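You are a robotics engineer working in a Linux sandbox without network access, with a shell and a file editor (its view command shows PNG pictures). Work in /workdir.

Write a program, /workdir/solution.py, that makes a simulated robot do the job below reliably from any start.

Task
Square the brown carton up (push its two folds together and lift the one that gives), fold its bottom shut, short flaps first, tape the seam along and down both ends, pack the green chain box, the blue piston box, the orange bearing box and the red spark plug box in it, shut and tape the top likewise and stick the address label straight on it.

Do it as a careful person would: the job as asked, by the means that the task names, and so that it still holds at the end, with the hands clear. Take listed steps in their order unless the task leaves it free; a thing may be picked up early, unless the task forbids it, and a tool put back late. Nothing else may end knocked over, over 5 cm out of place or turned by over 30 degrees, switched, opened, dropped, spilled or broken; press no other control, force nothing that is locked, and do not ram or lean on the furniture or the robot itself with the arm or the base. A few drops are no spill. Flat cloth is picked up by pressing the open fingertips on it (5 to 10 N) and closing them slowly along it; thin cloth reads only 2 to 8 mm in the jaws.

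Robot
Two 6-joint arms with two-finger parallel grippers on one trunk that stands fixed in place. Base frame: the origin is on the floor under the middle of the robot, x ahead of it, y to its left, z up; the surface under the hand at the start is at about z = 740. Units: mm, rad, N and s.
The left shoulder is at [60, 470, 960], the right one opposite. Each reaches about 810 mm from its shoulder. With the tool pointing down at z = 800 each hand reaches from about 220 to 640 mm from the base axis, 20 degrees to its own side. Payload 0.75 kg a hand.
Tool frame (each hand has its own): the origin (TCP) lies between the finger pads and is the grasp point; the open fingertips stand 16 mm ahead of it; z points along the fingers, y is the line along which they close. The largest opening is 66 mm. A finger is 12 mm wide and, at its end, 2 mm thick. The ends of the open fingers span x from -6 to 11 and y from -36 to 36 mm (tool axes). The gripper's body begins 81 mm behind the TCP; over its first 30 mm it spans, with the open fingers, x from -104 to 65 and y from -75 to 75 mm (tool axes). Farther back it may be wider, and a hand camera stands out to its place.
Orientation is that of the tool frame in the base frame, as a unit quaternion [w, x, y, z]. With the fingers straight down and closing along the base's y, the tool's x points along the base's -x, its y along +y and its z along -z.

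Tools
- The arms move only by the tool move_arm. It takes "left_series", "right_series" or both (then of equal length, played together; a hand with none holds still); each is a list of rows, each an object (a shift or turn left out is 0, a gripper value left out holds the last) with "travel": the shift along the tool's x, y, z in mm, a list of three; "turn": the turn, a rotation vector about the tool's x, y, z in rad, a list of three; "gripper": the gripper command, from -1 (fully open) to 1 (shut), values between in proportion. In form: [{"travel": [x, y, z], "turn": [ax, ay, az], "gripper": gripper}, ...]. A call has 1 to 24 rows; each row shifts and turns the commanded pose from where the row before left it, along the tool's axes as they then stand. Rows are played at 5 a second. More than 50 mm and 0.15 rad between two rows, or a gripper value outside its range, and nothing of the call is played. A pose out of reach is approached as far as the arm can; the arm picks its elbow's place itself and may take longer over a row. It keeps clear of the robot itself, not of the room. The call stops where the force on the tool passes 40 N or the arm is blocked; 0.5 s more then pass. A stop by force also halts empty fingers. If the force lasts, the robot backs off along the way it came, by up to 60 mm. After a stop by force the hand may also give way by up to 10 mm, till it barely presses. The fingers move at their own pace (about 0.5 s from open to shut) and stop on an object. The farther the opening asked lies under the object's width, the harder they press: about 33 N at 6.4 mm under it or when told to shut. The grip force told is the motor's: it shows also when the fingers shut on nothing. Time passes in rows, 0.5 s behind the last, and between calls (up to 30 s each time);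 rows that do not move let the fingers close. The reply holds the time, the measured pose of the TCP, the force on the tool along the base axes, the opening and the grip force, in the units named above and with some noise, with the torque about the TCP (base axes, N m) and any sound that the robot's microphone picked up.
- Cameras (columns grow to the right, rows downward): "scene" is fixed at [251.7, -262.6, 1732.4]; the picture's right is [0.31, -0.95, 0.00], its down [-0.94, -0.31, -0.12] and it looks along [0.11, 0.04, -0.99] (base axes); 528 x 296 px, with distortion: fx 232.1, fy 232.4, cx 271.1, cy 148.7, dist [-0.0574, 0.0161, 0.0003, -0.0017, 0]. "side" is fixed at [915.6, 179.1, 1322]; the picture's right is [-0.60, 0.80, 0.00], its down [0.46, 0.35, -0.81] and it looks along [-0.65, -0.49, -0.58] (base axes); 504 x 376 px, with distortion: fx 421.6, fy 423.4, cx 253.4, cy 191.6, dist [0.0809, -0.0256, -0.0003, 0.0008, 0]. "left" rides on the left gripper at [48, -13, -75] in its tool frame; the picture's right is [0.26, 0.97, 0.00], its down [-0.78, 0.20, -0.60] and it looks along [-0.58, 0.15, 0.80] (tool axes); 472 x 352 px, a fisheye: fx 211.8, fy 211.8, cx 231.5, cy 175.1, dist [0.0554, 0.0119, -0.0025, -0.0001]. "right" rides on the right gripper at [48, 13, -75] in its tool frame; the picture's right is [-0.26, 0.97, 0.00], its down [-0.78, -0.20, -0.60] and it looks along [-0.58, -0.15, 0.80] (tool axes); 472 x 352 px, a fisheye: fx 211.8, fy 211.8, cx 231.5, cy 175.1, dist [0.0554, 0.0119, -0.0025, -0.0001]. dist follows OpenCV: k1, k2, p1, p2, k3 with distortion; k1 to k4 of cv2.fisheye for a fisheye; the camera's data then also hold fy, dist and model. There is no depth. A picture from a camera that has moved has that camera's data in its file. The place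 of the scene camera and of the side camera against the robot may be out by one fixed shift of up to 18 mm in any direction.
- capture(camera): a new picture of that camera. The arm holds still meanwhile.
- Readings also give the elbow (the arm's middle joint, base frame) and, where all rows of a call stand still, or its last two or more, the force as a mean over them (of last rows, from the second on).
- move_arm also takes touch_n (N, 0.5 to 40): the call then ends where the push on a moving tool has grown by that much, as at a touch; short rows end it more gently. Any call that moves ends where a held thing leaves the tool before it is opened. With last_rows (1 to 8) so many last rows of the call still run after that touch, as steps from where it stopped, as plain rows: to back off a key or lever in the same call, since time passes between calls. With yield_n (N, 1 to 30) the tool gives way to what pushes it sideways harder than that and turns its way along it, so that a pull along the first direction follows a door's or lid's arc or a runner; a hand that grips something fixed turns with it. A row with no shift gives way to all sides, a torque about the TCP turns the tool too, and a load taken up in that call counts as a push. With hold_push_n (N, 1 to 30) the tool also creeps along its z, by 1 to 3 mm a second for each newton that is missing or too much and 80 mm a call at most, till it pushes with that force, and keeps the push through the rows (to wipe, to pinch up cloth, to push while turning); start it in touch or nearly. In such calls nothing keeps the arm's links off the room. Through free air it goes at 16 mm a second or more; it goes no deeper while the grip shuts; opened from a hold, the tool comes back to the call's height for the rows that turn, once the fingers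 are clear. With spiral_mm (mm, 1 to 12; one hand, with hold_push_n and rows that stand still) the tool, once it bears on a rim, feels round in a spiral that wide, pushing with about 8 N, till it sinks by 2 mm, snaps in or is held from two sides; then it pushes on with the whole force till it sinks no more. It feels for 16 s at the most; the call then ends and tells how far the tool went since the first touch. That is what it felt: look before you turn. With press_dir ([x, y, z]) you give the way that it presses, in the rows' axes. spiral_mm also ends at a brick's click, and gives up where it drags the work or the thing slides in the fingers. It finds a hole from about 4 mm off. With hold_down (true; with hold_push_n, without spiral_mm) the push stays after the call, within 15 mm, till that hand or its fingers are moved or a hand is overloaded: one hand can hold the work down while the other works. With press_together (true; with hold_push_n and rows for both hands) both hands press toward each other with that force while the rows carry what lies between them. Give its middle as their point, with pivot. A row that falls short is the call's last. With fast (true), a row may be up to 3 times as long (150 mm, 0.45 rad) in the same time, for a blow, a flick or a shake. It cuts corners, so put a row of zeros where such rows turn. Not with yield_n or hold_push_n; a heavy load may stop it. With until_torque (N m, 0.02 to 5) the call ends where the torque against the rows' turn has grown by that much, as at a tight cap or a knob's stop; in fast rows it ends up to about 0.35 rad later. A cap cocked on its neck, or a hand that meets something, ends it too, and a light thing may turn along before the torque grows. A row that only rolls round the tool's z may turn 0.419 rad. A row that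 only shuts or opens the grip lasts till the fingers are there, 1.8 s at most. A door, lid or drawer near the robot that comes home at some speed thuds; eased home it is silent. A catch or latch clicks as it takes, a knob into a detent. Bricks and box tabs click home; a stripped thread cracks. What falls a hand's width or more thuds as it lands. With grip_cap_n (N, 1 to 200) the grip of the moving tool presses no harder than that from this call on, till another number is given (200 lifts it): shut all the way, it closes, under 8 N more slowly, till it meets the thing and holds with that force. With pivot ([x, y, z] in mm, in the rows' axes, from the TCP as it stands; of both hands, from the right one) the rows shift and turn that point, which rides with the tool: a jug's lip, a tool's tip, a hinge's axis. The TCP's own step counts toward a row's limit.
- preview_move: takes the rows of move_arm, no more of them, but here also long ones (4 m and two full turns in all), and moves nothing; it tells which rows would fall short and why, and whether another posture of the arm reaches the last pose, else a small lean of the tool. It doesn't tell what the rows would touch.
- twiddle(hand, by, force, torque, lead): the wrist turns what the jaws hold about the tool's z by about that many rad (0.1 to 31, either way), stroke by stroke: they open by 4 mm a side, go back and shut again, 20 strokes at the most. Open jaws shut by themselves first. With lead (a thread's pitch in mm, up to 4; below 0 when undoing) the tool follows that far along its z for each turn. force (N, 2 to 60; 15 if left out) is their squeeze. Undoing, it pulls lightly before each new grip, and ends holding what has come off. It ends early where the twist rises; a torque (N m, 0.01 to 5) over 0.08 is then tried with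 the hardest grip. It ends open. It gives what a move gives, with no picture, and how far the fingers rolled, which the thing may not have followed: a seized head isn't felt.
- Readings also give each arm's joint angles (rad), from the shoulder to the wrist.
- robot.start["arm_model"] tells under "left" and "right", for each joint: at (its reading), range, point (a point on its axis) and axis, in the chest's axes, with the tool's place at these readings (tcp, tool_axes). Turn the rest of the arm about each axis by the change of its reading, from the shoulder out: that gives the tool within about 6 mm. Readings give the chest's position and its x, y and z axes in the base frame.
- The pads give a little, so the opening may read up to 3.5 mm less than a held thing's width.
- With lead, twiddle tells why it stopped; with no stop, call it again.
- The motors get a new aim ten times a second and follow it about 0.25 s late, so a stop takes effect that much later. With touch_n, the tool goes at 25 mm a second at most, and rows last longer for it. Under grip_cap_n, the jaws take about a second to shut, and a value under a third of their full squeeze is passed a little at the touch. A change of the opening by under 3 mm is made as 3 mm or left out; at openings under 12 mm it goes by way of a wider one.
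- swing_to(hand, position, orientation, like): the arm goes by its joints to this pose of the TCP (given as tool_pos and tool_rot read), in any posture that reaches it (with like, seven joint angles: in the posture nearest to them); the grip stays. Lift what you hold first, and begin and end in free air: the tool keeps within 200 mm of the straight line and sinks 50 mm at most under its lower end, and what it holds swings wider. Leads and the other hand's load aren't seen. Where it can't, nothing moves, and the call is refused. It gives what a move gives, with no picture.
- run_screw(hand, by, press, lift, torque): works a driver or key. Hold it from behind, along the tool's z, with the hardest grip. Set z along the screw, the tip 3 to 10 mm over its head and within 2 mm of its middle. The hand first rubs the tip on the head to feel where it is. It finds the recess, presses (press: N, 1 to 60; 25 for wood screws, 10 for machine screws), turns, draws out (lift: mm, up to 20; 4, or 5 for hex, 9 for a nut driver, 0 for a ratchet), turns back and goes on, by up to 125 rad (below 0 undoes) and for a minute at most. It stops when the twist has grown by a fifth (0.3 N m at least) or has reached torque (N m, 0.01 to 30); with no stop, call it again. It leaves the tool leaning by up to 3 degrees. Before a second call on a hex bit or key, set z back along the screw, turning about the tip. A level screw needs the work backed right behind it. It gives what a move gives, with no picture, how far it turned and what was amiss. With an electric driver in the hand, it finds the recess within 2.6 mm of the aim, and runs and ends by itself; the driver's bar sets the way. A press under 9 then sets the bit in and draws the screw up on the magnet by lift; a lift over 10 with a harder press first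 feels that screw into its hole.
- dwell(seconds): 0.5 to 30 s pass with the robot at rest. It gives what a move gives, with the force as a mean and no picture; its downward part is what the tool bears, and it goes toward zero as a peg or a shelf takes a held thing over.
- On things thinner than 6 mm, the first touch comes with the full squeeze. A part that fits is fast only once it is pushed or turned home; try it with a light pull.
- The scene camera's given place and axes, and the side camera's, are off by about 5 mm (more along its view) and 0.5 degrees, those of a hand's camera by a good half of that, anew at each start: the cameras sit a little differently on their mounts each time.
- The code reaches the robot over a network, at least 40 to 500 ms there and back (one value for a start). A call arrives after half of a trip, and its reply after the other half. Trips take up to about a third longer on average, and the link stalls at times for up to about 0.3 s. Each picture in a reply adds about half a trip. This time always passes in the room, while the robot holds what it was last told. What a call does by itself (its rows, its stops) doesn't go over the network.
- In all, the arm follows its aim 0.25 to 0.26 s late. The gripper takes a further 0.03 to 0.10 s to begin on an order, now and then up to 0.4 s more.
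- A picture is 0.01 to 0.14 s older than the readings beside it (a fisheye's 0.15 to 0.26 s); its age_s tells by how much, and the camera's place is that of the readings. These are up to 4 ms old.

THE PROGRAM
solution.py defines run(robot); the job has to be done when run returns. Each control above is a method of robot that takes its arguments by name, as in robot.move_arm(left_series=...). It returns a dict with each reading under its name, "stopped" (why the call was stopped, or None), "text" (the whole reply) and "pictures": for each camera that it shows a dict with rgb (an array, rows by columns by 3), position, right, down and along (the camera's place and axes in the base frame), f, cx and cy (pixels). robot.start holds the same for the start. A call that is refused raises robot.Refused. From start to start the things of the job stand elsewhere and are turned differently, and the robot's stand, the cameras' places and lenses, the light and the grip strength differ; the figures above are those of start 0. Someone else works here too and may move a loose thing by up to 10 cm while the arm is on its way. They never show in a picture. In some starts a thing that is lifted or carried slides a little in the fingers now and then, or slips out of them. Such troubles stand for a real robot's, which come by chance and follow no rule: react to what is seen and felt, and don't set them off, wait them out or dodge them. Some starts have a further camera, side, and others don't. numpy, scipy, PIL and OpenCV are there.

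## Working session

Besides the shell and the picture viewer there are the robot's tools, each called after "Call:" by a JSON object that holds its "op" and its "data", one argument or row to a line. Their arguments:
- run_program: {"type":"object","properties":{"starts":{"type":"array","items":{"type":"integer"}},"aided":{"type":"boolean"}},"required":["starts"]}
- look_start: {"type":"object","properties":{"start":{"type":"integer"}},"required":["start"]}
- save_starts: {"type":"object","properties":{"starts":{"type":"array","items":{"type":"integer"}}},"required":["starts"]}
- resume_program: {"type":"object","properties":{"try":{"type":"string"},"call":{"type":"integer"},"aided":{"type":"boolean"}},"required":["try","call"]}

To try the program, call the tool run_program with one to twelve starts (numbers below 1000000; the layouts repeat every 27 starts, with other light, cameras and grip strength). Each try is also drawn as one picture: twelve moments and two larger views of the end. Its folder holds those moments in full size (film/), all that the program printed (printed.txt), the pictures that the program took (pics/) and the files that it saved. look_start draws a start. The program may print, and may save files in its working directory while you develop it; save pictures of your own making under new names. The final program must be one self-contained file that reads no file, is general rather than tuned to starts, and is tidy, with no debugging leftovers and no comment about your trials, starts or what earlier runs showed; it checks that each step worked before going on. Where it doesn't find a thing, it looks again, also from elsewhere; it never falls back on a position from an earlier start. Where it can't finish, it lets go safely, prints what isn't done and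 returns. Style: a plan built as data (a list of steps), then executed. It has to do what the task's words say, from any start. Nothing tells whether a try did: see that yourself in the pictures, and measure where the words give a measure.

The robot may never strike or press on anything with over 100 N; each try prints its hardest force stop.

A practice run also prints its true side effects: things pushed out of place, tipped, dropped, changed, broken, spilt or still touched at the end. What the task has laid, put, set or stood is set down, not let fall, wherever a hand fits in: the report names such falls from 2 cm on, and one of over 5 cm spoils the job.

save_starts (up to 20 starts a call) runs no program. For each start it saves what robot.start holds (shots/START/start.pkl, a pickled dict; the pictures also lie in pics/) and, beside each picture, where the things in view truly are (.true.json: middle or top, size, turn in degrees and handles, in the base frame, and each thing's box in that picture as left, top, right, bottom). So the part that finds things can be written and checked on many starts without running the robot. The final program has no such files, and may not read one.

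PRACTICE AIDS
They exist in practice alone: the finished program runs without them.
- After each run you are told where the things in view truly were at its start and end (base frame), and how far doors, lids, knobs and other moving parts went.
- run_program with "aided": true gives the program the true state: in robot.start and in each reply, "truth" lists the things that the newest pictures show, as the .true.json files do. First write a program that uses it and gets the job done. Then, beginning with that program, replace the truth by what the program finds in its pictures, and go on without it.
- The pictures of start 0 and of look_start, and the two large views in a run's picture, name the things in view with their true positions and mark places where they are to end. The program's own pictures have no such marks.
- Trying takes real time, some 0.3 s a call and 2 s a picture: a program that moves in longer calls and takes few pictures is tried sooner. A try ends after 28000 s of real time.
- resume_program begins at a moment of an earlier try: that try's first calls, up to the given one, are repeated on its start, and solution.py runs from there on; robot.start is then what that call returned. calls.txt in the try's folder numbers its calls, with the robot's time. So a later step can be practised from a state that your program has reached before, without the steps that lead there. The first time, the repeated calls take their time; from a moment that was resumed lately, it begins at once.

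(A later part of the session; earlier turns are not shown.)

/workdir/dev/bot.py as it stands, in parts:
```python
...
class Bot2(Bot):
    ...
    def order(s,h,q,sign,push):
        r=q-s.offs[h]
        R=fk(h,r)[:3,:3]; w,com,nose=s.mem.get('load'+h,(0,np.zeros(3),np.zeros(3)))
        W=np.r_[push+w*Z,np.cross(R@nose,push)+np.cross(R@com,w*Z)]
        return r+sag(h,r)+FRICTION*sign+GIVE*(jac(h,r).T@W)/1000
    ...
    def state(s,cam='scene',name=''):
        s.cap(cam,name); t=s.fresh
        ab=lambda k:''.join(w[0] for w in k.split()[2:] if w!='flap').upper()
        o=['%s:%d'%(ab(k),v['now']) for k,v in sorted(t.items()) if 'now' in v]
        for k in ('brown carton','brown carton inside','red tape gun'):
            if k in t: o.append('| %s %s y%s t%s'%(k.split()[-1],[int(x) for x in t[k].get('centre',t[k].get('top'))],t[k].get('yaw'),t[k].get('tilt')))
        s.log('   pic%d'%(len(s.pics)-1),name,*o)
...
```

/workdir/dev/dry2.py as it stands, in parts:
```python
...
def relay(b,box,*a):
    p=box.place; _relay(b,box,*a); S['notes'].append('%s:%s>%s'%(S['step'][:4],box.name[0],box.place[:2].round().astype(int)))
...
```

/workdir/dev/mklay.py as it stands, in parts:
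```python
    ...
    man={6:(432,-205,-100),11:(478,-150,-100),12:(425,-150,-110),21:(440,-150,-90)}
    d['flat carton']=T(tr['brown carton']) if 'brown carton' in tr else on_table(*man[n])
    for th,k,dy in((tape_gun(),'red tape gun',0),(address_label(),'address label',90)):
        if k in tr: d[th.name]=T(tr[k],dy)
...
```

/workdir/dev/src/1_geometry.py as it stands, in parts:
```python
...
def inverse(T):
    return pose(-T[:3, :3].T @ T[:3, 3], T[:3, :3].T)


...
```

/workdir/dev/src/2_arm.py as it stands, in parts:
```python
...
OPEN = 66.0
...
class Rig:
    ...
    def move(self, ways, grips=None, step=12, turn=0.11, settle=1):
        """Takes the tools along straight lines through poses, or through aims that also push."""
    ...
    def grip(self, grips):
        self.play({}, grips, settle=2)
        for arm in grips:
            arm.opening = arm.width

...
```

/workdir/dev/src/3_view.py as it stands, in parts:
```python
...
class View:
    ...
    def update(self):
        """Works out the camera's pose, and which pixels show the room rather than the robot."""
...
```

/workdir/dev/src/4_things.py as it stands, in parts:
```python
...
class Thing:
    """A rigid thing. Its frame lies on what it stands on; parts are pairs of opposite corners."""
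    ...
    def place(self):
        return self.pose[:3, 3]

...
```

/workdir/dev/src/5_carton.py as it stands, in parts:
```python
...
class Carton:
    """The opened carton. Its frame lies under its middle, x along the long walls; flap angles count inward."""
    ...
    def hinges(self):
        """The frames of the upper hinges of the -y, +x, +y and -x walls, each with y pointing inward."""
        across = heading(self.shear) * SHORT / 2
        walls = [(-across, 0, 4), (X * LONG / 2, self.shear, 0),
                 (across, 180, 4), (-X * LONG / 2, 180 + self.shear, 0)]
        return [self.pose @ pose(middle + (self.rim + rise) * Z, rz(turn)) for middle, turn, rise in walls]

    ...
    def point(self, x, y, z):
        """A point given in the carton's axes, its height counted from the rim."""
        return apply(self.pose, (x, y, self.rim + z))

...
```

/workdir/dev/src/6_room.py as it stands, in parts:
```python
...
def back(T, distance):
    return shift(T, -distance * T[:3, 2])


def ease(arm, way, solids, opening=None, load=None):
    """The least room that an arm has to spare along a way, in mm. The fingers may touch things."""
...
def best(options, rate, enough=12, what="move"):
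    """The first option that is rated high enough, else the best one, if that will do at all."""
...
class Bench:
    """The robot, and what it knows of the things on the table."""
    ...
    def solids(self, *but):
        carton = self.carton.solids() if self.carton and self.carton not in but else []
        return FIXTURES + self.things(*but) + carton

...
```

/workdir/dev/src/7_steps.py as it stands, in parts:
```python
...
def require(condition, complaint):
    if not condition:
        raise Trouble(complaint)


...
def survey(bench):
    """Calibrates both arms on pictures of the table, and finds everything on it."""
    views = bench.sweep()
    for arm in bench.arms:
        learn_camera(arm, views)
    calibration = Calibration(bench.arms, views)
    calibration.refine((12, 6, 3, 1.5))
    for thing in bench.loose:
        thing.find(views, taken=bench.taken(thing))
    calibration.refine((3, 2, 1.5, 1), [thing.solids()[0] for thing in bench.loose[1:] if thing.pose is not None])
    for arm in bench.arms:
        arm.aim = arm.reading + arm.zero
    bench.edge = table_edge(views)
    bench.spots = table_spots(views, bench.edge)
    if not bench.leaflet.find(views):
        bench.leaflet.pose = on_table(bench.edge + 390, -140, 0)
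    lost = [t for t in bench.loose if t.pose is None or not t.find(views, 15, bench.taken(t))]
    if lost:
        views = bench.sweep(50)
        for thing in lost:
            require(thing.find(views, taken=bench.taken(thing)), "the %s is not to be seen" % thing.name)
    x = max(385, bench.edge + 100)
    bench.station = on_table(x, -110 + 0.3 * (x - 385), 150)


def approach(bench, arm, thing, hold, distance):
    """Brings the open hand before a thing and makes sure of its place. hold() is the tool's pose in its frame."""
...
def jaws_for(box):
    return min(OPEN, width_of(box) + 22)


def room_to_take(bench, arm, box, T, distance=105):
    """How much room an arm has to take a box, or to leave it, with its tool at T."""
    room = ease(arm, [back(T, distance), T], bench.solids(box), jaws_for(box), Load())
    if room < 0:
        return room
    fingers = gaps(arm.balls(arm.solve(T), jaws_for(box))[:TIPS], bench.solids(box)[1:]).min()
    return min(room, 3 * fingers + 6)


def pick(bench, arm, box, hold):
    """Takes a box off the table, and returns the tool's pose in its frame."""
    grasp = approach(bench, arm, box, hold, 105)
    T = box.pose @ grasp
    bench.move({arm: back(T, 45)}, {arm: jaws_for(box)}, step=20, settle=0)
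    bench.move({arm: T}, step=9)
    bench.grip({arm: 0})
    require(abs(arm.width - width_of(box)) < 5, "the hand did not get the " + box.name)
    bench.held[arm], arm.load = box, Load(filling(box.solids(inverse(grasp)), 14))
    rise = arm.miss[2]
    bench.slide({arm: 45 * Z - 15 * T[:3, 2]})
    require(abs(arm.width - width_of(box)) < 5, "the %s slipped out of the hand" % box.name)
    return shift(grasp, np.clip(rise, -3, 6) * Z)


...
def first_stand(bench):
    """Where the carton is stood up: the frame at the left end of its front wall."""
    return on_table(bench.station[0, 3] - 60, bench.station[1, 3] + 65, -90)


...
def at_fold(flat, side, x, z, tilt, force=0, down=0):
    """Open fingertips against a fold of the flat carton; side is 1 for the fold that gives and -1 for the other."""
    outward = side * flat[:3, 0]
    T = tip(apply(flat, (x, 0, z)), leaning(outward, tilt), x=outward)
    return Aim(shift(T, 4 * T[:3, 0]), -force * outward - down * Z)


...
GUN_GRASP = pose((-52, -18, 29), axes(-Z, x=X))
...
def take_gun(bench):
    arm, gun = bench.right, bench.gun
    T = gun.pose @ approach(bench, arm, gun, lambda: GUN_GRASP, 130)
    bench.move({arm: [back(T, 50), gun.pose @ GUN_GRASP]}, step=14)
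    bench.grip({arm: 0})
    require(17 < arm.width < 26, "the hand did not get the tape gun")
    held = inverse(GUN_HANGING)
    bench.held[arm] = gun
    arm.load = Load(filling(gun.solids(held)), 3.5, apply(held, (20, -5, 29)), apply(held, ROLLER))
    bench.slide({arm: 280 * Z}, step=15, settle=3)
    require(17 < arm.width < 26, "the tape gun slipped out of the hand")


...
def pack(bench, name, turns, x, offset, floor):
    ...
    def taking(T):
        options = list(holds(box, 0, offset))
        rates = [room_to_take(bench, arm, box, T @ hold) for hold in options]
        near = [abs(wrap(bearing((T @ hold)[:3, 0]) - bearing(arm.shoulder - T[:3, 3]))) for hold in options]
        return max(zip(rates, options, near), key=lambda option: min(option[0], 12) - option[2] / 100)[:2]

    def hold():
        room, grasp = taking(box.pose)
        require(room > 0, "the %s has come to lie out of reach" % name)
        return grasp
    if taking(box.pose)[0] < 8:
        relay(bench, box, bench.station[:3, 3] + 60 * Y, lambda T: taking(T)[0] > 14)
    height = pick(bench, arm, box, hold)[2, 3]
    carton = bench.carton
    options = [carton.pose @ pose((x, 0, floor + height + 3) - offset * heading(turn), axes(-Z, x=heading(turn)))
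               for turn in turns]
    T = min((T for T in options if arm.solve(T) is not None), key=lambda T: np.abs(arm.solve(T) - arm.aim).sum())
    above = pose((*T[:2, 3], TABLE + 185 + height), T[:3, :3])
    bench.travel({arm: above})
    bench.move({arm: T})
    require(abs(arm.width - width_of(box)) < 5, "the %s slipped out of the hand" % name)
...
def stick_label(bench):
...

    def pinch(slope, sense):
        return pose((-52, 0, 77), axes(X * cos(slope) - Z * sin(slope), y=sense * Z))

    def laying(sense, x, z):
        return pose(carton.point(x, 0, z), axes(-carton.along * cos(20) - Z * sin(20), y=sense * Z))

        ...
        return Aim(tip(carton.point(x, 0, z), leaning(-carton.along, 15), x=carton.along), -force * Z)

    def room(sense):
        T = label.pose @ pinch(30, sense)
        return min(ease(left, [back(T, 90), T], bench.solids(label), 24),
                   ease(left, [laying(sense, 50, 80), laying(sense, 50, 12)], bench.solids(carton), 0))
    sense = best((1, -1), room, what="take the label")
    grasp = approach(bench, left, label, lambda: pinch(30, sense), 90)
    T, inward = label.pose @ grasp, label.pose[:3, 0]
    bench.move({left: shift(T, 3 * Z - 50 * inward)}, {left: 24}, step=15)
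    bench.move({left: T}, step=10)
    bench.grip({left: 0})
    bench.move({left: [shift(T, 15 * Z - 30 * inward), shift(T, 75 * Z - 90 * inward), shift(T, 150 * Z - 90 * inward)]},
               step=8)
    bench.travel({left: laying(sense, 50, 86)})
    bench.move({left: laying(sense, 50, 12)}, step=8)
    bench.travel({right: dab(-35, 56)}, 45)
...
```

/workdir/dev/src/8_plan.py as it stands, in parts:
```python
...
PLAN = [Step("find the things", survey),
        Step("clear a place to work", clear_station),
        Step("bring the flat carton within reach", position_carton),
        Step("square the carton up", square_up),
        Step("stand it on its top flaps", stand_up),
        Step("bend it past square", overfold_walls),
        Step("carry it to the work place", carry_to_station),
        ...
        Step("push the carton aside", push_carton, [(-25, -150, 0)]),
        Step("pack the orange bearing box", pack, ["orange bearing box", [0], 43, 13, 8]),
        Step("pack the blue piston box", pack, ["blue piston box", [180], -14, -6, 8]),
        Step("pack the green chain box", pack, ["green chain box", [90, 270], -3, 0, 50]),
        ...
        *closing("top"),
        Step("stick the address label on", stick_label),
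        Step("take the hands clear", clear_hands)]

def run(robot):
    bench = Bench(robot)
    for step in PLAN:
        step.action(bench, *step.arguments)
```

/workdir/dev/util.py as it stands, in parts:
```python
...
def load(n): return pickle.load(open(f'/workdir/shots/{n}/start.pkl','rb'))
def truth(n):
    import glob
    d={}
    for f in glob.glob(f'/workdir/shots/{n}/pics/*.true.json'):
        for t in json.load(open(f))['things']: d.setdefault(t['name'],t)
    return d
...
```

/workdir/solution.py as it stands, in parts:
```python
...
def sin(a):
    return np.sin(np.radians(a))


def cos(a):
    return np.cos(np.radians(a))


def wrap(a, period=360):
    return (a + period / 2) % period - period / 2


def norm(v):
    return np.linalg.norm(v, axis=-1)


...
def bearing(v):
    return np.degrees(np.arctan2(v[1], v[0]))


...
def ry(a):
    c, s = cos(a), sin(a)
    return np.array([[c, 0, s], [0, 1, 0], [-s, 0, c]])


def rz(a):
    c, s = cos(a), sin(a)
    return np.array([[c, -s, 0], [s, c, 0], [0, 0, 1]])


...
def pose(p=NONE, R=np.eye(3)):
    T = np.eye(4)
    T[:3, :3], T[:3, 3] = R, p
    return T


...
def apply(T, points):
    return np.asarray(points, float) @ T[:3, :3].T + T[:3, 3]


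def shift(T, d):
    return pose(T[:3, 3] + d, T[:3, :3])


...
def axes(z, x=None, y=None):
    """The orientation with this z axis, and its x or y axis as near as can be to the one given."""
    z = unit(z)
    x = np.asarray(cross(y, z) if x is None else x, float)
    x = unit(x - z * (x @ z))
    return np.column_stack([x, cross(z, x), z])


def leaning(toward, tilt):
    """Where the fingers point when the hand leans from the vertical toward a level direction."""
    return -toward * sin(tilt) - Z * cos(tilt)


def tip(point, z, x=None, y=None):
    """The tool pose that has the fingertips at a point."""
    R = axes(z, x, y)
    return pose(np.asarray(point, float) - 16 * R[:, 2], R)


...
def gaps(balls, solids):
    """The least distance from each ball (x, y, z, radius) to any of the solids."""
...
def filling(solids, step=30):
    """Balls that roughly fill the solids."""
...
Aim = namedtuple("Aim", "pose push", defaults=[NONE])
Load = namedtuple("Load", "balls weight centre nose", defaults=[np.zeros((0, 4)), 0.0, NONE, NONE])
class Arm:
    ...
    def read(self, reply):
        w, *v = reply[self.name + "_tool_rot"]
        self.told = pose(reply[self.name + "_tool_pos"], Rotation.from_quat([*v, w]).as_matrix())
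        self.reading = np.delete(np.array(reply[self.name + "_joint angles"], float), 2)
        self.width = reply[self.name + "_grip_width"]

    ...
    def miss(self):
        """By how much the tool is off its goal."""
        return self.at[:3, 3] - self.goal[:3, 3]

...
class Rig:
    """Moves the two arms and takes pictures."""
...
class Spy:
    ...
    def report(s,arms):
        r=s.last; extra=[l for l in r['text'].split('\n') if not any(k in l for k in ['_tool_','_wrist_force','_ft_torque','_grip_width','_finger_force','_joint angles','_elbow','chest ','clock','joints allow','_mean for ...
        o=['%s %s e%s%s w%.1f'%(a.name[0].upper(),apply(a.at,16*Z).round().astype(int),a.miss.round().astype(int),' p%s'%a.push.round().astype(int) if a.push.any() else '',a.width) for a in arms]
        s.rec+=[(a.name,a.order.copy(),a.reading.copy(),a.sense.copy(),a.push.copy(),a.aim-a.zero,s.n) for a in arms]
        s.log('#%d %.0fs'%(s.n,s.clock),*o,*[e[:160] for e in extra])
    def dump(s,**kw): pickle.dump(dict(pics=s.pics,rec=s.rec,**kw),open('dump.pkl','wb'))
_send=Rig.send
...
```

```bash
cd /workdir/dev; cat > harness.py <<'E'


# ================= development harness =================
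import pickle, time, traceback, os, glob, copy
np.set_printoptions(suppress=True,linewidth=200)
class Spy:
    def __init__(s, robot):
        s.robot=robot; s.start=robot.start; s.Refused=robot.Refused; s.n=0; s.pics=[]; s.truth={}; s.fresh={}; s.clock=robot.start.get('clock',0)
        s.f=open('log.txt','w'); s.t0=time.time(); s.rig=None; s.rec=[]; s.see(robot.start); s.last=robot.start; s.step=''
    def see(s,r):
        t=r.get('truth')
        if t:
            t=t['things'] if isinstance(t,dict) else t
            s.fresh={x['name']:x for x in t}; s.truth.update(s.fresh)
    def log(s,*a): print(*[np.round(x,1) if isinstance(x,(np.ndarray,float)) else x for x in a],file=s.f,flush=True)
    def capture(s,camera):
        r=s.robot.capture(camera=camera); s.n+=1; s.see(r); s.clock=r.get('clock',s.clock); s.last=r
        s.pics.append(dict(cam=camera,name='#%d'%s.n,pic=r['pictures'][camera],q={a.name:a.reading.copy() for a in s.rig.arms},w={a.name:a.width for a in s.rig.arms},truth=dict(s.fresh),n=s.n,step=s.step))
        return r
    def __getattr__(s,k):
        def call(**kw):
            r=getattr(s.robot,k)(**kw); s.n+=1; s.clock=r.get('clock',s.clock); s.last=r; return r
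        return call
    def report(s,arms):
        r=s.last; extra=[l for l in r['text'].split('\n') if not any(k in l for k in ['_tool_','_wrist_force','_ft_torque','_grip_width','_finger_force','_joint angles','_elbow','chest ','clock','joints allow','_mean force','stops so far'])]
        o=['%s %s e%s%s w%.1f'%(a.name[0].upper(),apply(a.at,16*Z).round().astype(int),a.miss.round().astype(int),' p%s'%a.push.round().astype(int) if a.push.any() else '',a.width) for a in arms]
        s.rec+=[(a.name,a.order.copy(),a.reading.copy(),a.sense.copy(),a.push.copy(),a.aim-a.zero,s.n) for a in arms]
        s.log('#%d %.0fs'%(s.n,s.clock),*o,*[e[:160] for e in extra])
    def state(s,cam=None):
        if cam: s.capture(cam)
        t=s.truth; ab=lambda k:''.join(w[0] for w in k.split()[2:] if w!='flap').upper()
        o=['%s:%d'%(ab(k),v['now']) for k,v in sorted(s.fresh.items()) if 'now' in v]
        for k in ('brown carton','brown carton inside','red tape gun'):
            if k in s.fresh and (k!='red tape gun' or 'gun' in s.step or 'tape' in s.step): o.append('| %s %s y%s t%s'%(k.split()[-1],[int(x) for x in t[k].get('centre',t[k].get('top'))],t[k].get('yaw'),t[k].get('tilt')))
        for k in list(BOXES)+['address label']:
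            if k in s.fresh and k in s.step: o.append('| %s %s y%s t%s'%(k.split()[0],[int(x) for x in t[k]['centre']],t[k].get('yaw'),t[k].get('tilt')))
        s.log('   T#%d pic%d'%(s.n,len(s.pics)-1),*o)
    def dump(s,**kw): pickle.dump(dict(pics=s.pics,rec=s.rec,**kw),open('dump.pkl','wb'))
_send=Rig.send
def _spied(self,tracks,grips):
    try: _send(self,tracks,grips)
    finally: self.robot.report(list(tracks))
Rig.send=_spied
TRUE={'tape gun':('red tape gun',0),'flat carton':('brown carton',0),'address label':('address label',90)}
SPY=[]
_find=Thing.find
def _found(self,views,reach=None,taken=()):
    ok=_find(self,views,reach,taken); s=SPY[0]; k,dy=TRUE.get(self.name,(self.name,0)); t=s.truth.get(k)
    e='' if not(ok and t) else 'err %s %.1f'%((self.place[:2]-t['centre'][:2]).round(1),wrap(self.turn-t['yaw']-dy,self.period or 360))
    if reach or not ok: s.log('   find',self.name,ok,'%.2f'%self.score,'' if not ok else '%s %.0f'%(self.place[:2].round(),self.turn),e)
    return ok
Thing.find=_found
_likeliest=likeliest
def likeliest(views,cartons,reach,turn):
    t0=time.process_time(); c,k=_likeliest(views,cartons,reach,turn); s=SPY[0]
    mid=np.mean([h[:3,3] for h in c.hinges()],0); t=s.truth.get('brown carton inside'); w=s.truth.get('brown carton')
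    walls=np.array([apply(h,(0,0,-50.5-4*(i%2==0)*0)) for i,h in enumerate(c.hinges())])
    e=''
    if w:
        d=walls-w['centre']; i=norm(d[::2]).argmin()*2; e='err %s %.1f'%(d[i].round(),wrap(bearing(c.along)-w['yaw'],180))
    s.log('   locate %s y%.0f shear %.0f short %.0f long %.0f k%.2f %.1fs'%(c.pose[:3,3].round(),bearing(c.along),c.shear,c.short,c.long,k,time.process_time()-t0),e); s.state()
    s.located.append((len(s.pics),len(views),[dict(vars(x)) for x in cartons],reach,turn))
    return c,k
def _enc(b,v):
    if isinstance(v,Arm): return ('@arm',v.name)
    if isinstance(v,Thing): return ('@thing',v.name)
    if isinstance(v,Carton): return ('@carton',dict(vars(v)))
    if isinstance(v,Load): return ('@load',tuple(v))
    if isinstance(v,dict): return ('@dict',[(_enc(b,k),_enc(b,x)) for k,x in v.items()])
    if isinstance(v,list): return [_enc(b,x) for x in v]
    return v
def _things(b): return {t.name:t for t in (b.gun,b.label,b.flat,b.leaflet,*b.boxes.values())}
def _dec(b,v):
    if isinstance(v,list): return [_dec(b,x) for x in v]
    if isinstance(v,tuple) and v and isinstance(v[0],str):
        if v[0]=='@arm': return getattr(b,v[1])
        if v[0]=='@thing': return _things(b)[v[1]]
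        if v[0]=='@carton': return Carton(**v[1])
        if v[0]=='@load': return Load(*v[1])
        if v[0]=='@dict': return {_dec(b,k):_dec(b,x) for k,x in v[1]}
    return v
def snapshot(b):
    return dict(arms={a.name:{k:_enc(b,v) for k,v in vars(a).items()} for a in b.arms},things={k:t.pose for k,t in _things(b).items()},
        bench={k:_enc(b,v) for k,v in vars(b).items() if k not in ('rig','arms','left','right','move','slide','grip','gun','label','flat','leaflet','boxes') and not callable(v)})
def restore(b,d):
    for a in b.arms: vars(a).update({k:_dec(b,v) for k,v in d['arms'][a.name].items()})
    for k,t in _things(b).items(): t.pose=d['things'][k]
    vars(b).update({k:_dec(b,v) for k,v in d['bench'].items()})
def key_of(r): return np.r_[r['clock'],r['left_joint angles'],r['right_joint angles']]
class Stop(Exception): pass
STOP=None; AGAIN=False
def run(robot):
    spy=Spy(robot); SPY[:]=[spy]; spy.located=[]; first=0; snap=None; snaps=[]
    if robot.start['clock']>1:
        key=key_of(robot.start); c=[]
        for f in glob.glob('/workdir/runs/*/keys.pkl'):
            c+=[(np.abs((k-key)*np.r_[0.02,np.ones(14)]).max(),f,i) for i,k in enumerate(pickle.load(open(f,'rb')))]
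        d,f,i=min(c); all_=pickle.load(open(f.replace('keys','snaps'),'rb')); snap=all_['snaps'][i]; spy.start=all_['start']
        spy.n=snap['n']; first=[s.what for s in PLAN].index(snap['done'])+1; spy.truth={**snap['truth'],**spy.truth}; spy.log('resumed',f,snap['done'],'%.4f'%d)
    start={k:v for k,v in spy.start.items()}
    bench=Bench(spy); spy.rig=bench.rig
    if snap: restore(bench,snap['state'])
    def keep():
        pickle.dump(dict(start=start,snaps=snaps),open('snaps.pkl','wb')); pickle.dump([s['key'] for s in snaps],open('keys.pkl','wb'))
    def wrapped(step):
        def action(bench,*a):
            spy.step=step.what; spy.log('==',step.what,'(%.0f min)'%((time.time()-spy.t0)/60))
            try: step.action(bench,*a)
            except Exception as e:
                spy.log('!! TROUBLE',repr(e),[x.name+':'+x.line[:50] for x in traceback.extract_tb(e.__traceback__)][1:-1][:4]); spy.state('scene')
                if 'side' in start['pictures']: spy.capture('side')
                spy.bad=snapshot(bench)
                if not AGAIN or not isinstance(e,Trouble): raise Stop()
                raise
            spy.state('scene'); snaps.append(dict(done=step.what,n=spy.n,key=key_of(spy.last),state=snapshot(bench),truth=dict(spy.truth))); keep()
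            spy.log('   -> resume at',spy.n)
            if STOP and STOP in step.what: raise Stop()
        return step._replace(action=action)
    spy.bad=None
    try: execute(bench,[wrapped(s) for s in PLAN[first:]])
    except Stop: pass
    except Exception: spy.log(traceback.format_exc()[-600:])
    spy.dump(start=start,located=spy.located,state=spy.bad or snapshot(bench))
E
cat > build <<'E'
#!/bin/bash
# build [dev settings...] ; "build final" leaves the harness out
cd /workdir
if [ "$1" == final ]; then cat dev/src/*.py | grep -v 'self.score=' > solution.py
else cat dev/src/*.py dev/harness.py > solution.py; for a in "$@"; do echo "$a" >> solution.py; done; [ -f dev/patch.py ] && cat dev/patch.py >> solution.py; fi
python -m pyflakes solution.py 2>/dev/null | head; python -c "import ast;ast.parse(open('/workdir/solution.py').read())"; wc -l solution.py
E
chmod +x build
python - <<'E'
p='src/8_plan.py'; s=open(p).read()
s=s[:s.index('def run(robot)')]+'''def execute(bench, plan):
    for step in plan:
        step.action(bench, *step.arguments)


def run(robot):
    execute(Bench(robot), PLAN)
'''
open(p,'w').write(s)
p='src/7_steps.py'; s=open(p).read()
s=s.replace('''    room = ease(arm, [back(T, distance), T], bench.solids(box), jaws_for(box), Load())
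''','''    room = ease(arm, [back(T, distance), T, shift(T, 45 * Z)], bench.solids(box), jaws_for(box), Load())
''')
s=s.replace('''    if taking(box.pose)[0] < 8:
        relay(bench, box, bench.station[:3, 3] + 60 * Y, lambda T: taking(T)[0] > 14)
''','''
    def handy(T):
        column = np.vstack([filling(box.solids(shift(T, rise * Z)), 14) for rise in (50, 90, 130)])
        return min(taking(T)[0], gaps(column, bench.carton.solids()).min() - 6)
    if handy(box.pose) < 8:
        relay(bench, box, bench.station[:3, 3] + 60 * Y, lambda T: handy(T) > 14)
''')
old=s[s.index("    def pinch(slope, sense):"):s.index("    T, inward = label.pose @ grasp")]
new='''    def laying(grasp, x, z):
        turned = carton.pose[:3, :3] @ rz(180) @ ry(-10) @ grasp[:3, :3]
        return pose(carton.point(x, 0, z), turned)

    def dab(x, z, force=0):
        return Aim(tip(carton.point(x, 0, z), leaning(-carton.along, 15), x=carton.along), -force * Z)

    def room(grasp):
        T = label.pose @ grasp
        return min(ease(left, [back(T, 90), T], bench.solids(label), 24),
                   ease(left, [laying(grasp, 50, 80), laying(grasp, 50, 12)], bench.solids(carton), 0))
    grasps = [pose((-52, 0, 77), rz(swing) @ axes(X * cos(30) - Z * sin(30), y=sense * Z))
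              for swing in (0, -15, 15, -30) for sense in (1, -1)]
    grasp = approach(bench, left, label, lambda: best(grasps, room, what="take the label"), 90)
'''
s=s.replace(old,new).replace("laying(sense,","laying(grasp,")
open(p,'w').write(s)
E
export OMP_NUM_THREADS=1; time python dry2.py "range(27)" 2>&1 | sed 's/bend it past square//;s/the carton//g;s/bearing box//;s/piston box//'
```

```text
0 e177 903s/12s arms 5  | room 3 turn  upright left | {} clea:o>[410  20] clea:g>[250  60] clea:b>[530 -40] flat [ 280. -274.] -72>[ 319. -231.] -88 pack:o>[390 -40] pack:b>[390 -40] pack:r>[390 -40]
1 e204 854s/13s arms 5  | room 2 square  up right | {'pack the orange l': 4} clea:g>[264  20] flat [ 442. -186.] -87>[ 402. -166.] -87 pack:o>[384 -40] pack:b>[384 -40] pack:r>[384 -40]
2 e168 202s/3s arms 5  | room 8 stand it on its top flaps right | {} flat [409. -61.] -75>[408. -82.] -107 FAIL take the tape gun for the bottom: a pose is out of reach @['T = gun.pose @ approach(bench, arm, gun, lambda: GUN_GRASP, ', 'bench.travel({arm: back(thing.pose @ grasp, distance)}, OPEN']
3 e279 843s/7s arms 5  | room 8 stand it on its top flaps right | {'pack the orange l': 7} flat [ 539. -138.] -88>[ 429. -118.] -96 pack:o>[379 -40] pack:b>[379 -40] pack:g>[379 -40] pack:r>[379 -40]
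4 e228 39s/18s arms 99  | room 56 clear a place to work left | {} clea:g>[408 240] FAIL clear a place to work: there is no place for the blue  @['relay(bench, box, box.place + 40 * Y, lambda T: room(box, T)', "p=box.place; _relay(b,box,*a); S['notes'].append('%s:%s>%s'%", 'arm = plan(options)[0]']
5 e165 859s/14s arms 5  | room 8 stand it on its top flaps right | {} clea:b>[350 140] flat [ 363. -151.] -62>[ 381. -144.] -78 pack:o>[390 -60] pack:b>[390 -40] pack:g>[390 -40] pack:r>[390 -40]
6 e222 852s/5s arms 5  | room -11 pack the orange  left | {} clea:g>[282  40] flat [ 432. -205.] -100>[ 382. -184.] -92 pack:o>[382 -60] pack:b>[382 -40] pack:r>[382 -40]
7 e225 830s/5s arms 5  | room 4 square  up left | {} flat [353.  -1.] -95>[353.  -1.] -95 pack:o>[385 -40] pack:b>[385 -40] pack:g>[385 -40] pack:r>[385 -40]
8 e279 839s/5s arms 5  | room 8 stand it on its top flaps right | {} flat [455. -80.] -90>[435. -60.] -90 pack:o>[379 -40] pack:b>[379 -40] pack:g>[379 -40] pack:r>[379 -40]
9 e174 853s/5s arms 5  | room 7 pack the green chain box left | {'pack the blue l': 6, 'pack the red spark plug boxl': 6} flat [315. -96.] -75>[ 344. -114.] -99 pack:o>[390 -40] pack:b>[390 -40] pack:g>[390 -40] pack:r>[390 -40]
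11 e279 851s/7s arms 5  | room 8 stand it on its top flaps right | {} clea:g>[339 100] flat [ 478. -150.] -100>[ 428. -149.] -92 pack:o>[379 -60] pack:b>[379 -40] pack:g>[379 -40] pack:r>[379 -40]
10 e285 845s/9s arms 5  | room 8 stand it on its top flaps right | {'pack the red spark plug boxr': 7} flat [ 476. -172.] -59>[ 384. -203.] -83 pack:o>[385 -60] pack:b>[405 -60] pack:g>[385 -40] pack:r>[405 -40]
13 e183 809s/5s arms 5  | room 8 stand it on its top flaps right | {} clea:b>[470  20] flat [ 347. -207.] -85>[ 347. -207.] -85 pack:o>[390 -60] pack:b>[390 -40]
12 e150 857s/6s arms 5  | room 5 pack the orange  left | {} flat [ 425. -150.] -110>[ 386. -166.] -94 pack:o>[390 -60] pack:b>[390 -40] pack:g>[390 -40] pack:r>[390 -40]
14 e183 836s/5s arms 5  | room 5 square  up left | {} flat [349. -76.] -77>[ 328. -114.] -93 pack:o>[390 -60] pack:b>[390 -40] pack:g>[390 -40] pack:r>[390 -40]
15 e165 203s/9s arms 5  | room -2 square  up right | {} clea:g>[430 140] flat [ 373. -144.] -78>[ 373. -144.] -78 FAIL take the tape gun for the bottom: a pose is out of reach @['T = gun.pose @ approach(bench, arm, gun, lambda: GUN_GRASP, ', 'bench.travel({arm: back(thing.pose @ grasp, distance)}, OPEN']
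17 e195 850s/5s arms 5  | room 8 stand it on its top flaps right | {} flat [349. -74.] -92>[349. -94.] -92 pack:o>[375 -40] pack:b>[375 -40] pack:g>[395 -60] pack:r>[395 -60]
16 e186 884s/10s arms 5  | room 7 pack the green chain box left | {} clea:g>[270 160] clea:o>[530 -20] flat [ 318. -179.] -86>[ 328. -119.] -94 pack:o>[390 -60] pack:b>[390 -40] pack:g>[390 -40] pack:r>[390 -40]
18 e177 873s/7s arms 5  | room 8 stand it on its top flaps right | {} clea:g>[310 100] clea:o>[550 -60] flat [ 371. -188.] -87>[ 371. -188.] -87 pack:o>[410 -40] pack:b>[390 -40] pack:g>[390 -40] pack:r>[390 -40]
20 e342 21s/1s arms 99  | room 99   | {} FAIL clear a place to work: there is no place for the red spark plug box @['relay(bench, box, box.place + 40 * Y, lambda T: room(box, T)', "p=box.place; _relay(b,box,*a); S['notes'].append('%s:%s>%s'%", 'arm = plan(options)[0]']
19 e225 827s/8s arms 5  | room 2 square  up right | {} flat [405. -80.] -90>[405. -80.] -90 pack:o>[385 -60] pack:b>[385 -40] pack:g>[385 -40] pack:r>[385 -40]
21 e273 848s/6s arms 5  | room 8 stand it on its top flaps right | {} flat [ 440. -150.] -90>[ 350. -171.] -82 pack:o>[393 -60] pack:b>[413 -60] pack:g>[393 -40] pack:r>[393 -40]
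23 e273 846s/6s arms 5  | room 3 square  up right | {} flat [ 482. -108.] -80>[ 473. -110.] -72 pack:o>[393 -60] pack:b>[393 -40] pack:g>[393 -60] pack:r>[393 -40]
24 e171 858s/11s arms 5  | room 8 stand it on its top flaps right | {'take the tape gun for the bottomr': 1, 'put the tape gun back after the bottomr': 1, 'take the tape gun for the topr': 1, 'put the tape gun back after the topr': 1} clea:g>[430 140] clea:b>[550 -40] flat [ 352. -146.] -78>[ 331. -125.] -94 pack:o>[390 -60] pack:b>[390 -40] pack:g>[390 -40]
22 e225 216s/24s arms -12 bring the flat carton within reach | room 8 square  up right | {} clea:b>[265   0] flat [ 532. -206.] -93>[ 493. -128.] -77 FAIL take the tape gun for the bottom: a pose is out of reach @['T = gun.pose @ approach(bench, arm, gun, lambda: GUN_GRASP, ', 'bench.travel({arm: back(thing.pose @ grasp, distance)}, OPEN']
26 e195 866s/7s arms 5  | room 8 stand it on its top flaps right | {'take the tape gun for the bottomr': 4, 'put the tape gun back after the bottomr': 4, 'turn  uprightr': 7, 'take the tape gun for the topr': 4, 'put the tape gun back after the topr': 4} flat [409. -66.] -95>[319. -66.] -87 pack:o>[395 -40] pack:b>[395 -40] pack:g>[375 -40] pack:r>[375 -40]
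25 e201 882s/27s arms -0 bring the flat carton within reach | room 8 stand it on its top flaps right | {'clear a place to workl': 5, 'pack the green chain boxl': 4, 'pack the red spark plug boxr': 7} clea:b>[441 140] clea:g>[281 160] flat [ 448. -173.] -91>[ 378. -134.] -99 pack:o>[381 -40] pack:b>[381 -40] pack:g>[381 -40] pack:r>[381 -40]
real	2m10.964s
user	4m1.247s
sys	0m0.191s
```

```bash
cd /workdir/dev; python - <<'E'
p='src/7_steps.py'; s=open(p).read()
old=s[s.index("    T = gun.pose @ approach(bench, arm, gun, lambda: GUN_GRASP, 130)"):s.index("    bench.grip({arm: 0})\n    require(17 <")]
new='''
    def room(grasp):
        return ease(arm, [back(gun.pose @ grasp, distance) for distance in (280, 130, 0)], FIXTURES, OPEN)
    grasps = [GUN_GRASP @ pose(R=rz(twist)) for twist in (0, -4, 4, -8, 8, -12, 12)]
    grasp = approach(bench, arm, gun, lambda: best(grasps, room, 7, "take the tape gun"), 130)
    T = gun.pose @ grasp
    bench.move({arm: [back(T, 50), T]}, step=14)
    gun.pose = T @ inverse(GUN_GRASP)
'''
s=s.replace(old,new)
open(p,'w').write(s)
E
export OMP_NUM_THREADS=1; python dry2.py "[2,15,22,24,26,14]" 2>&1 | sed 's/bend it past square//;s/the carton//g;s/bearing box//;s/piston box//' | cut -c1-250; ./build
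```

```text
2 e168 844s/8s arms 5  | room 8 stand it on its top flaps right | {} flat [409. -61.] -75>[408. -82.] -107 pack:o>[390 -60] pack:b>[390 -40] pack:g>[390 -40] pack:r>[390 -40]
15 e165 873s/13s arms 5  | room -2 square  up right | {'pack the orange l': 7} clea:g>[430 140] flat [ 373. -144.] -78>[ 373. -144.] -78 pack:o>[390 -60] pack:b>[390 -40] pack:g>[390 -40] pack:r>[390 -40]
24 e171 861s/12s arms 5  | room 8 stand it on its top flaps right | {} clea:g>[430 140] clea:b>[550 -40] flat [ 352. -146.] -78>[ 331. -125.] -94 pack:o>[390 -60] pack:b>[390 -40] pack:g>[390 -40]
26 e195 865s/9s arms 5  | room 8 stand it on its top flaps right | {} flat [409. -66.] -95>[319. -66.] -87 pack:o>[395 -40] pack:b>[395 -40] pack:g>[375 -40] pack:r>[375 -40]
22 e225 842s/32s arms -12 bring the flat carton within reach | room 8 square  up right | {'take the tape gun for the bottomr': 7, 'put the tape gun back after the bottomr': 7, 'take the tape gun for the topr': 7, 'put the tape gun back after the topr
14 e183 836s/6s arms 5  | room 5 square  up left | {} flat [349. -76.] -77>[ 328. -114.] -93 pack:o>[390 -60] pack:b>[390 -40] pack:g>[390 -40] pack:r>[390 -40]
1904 solution.py
```

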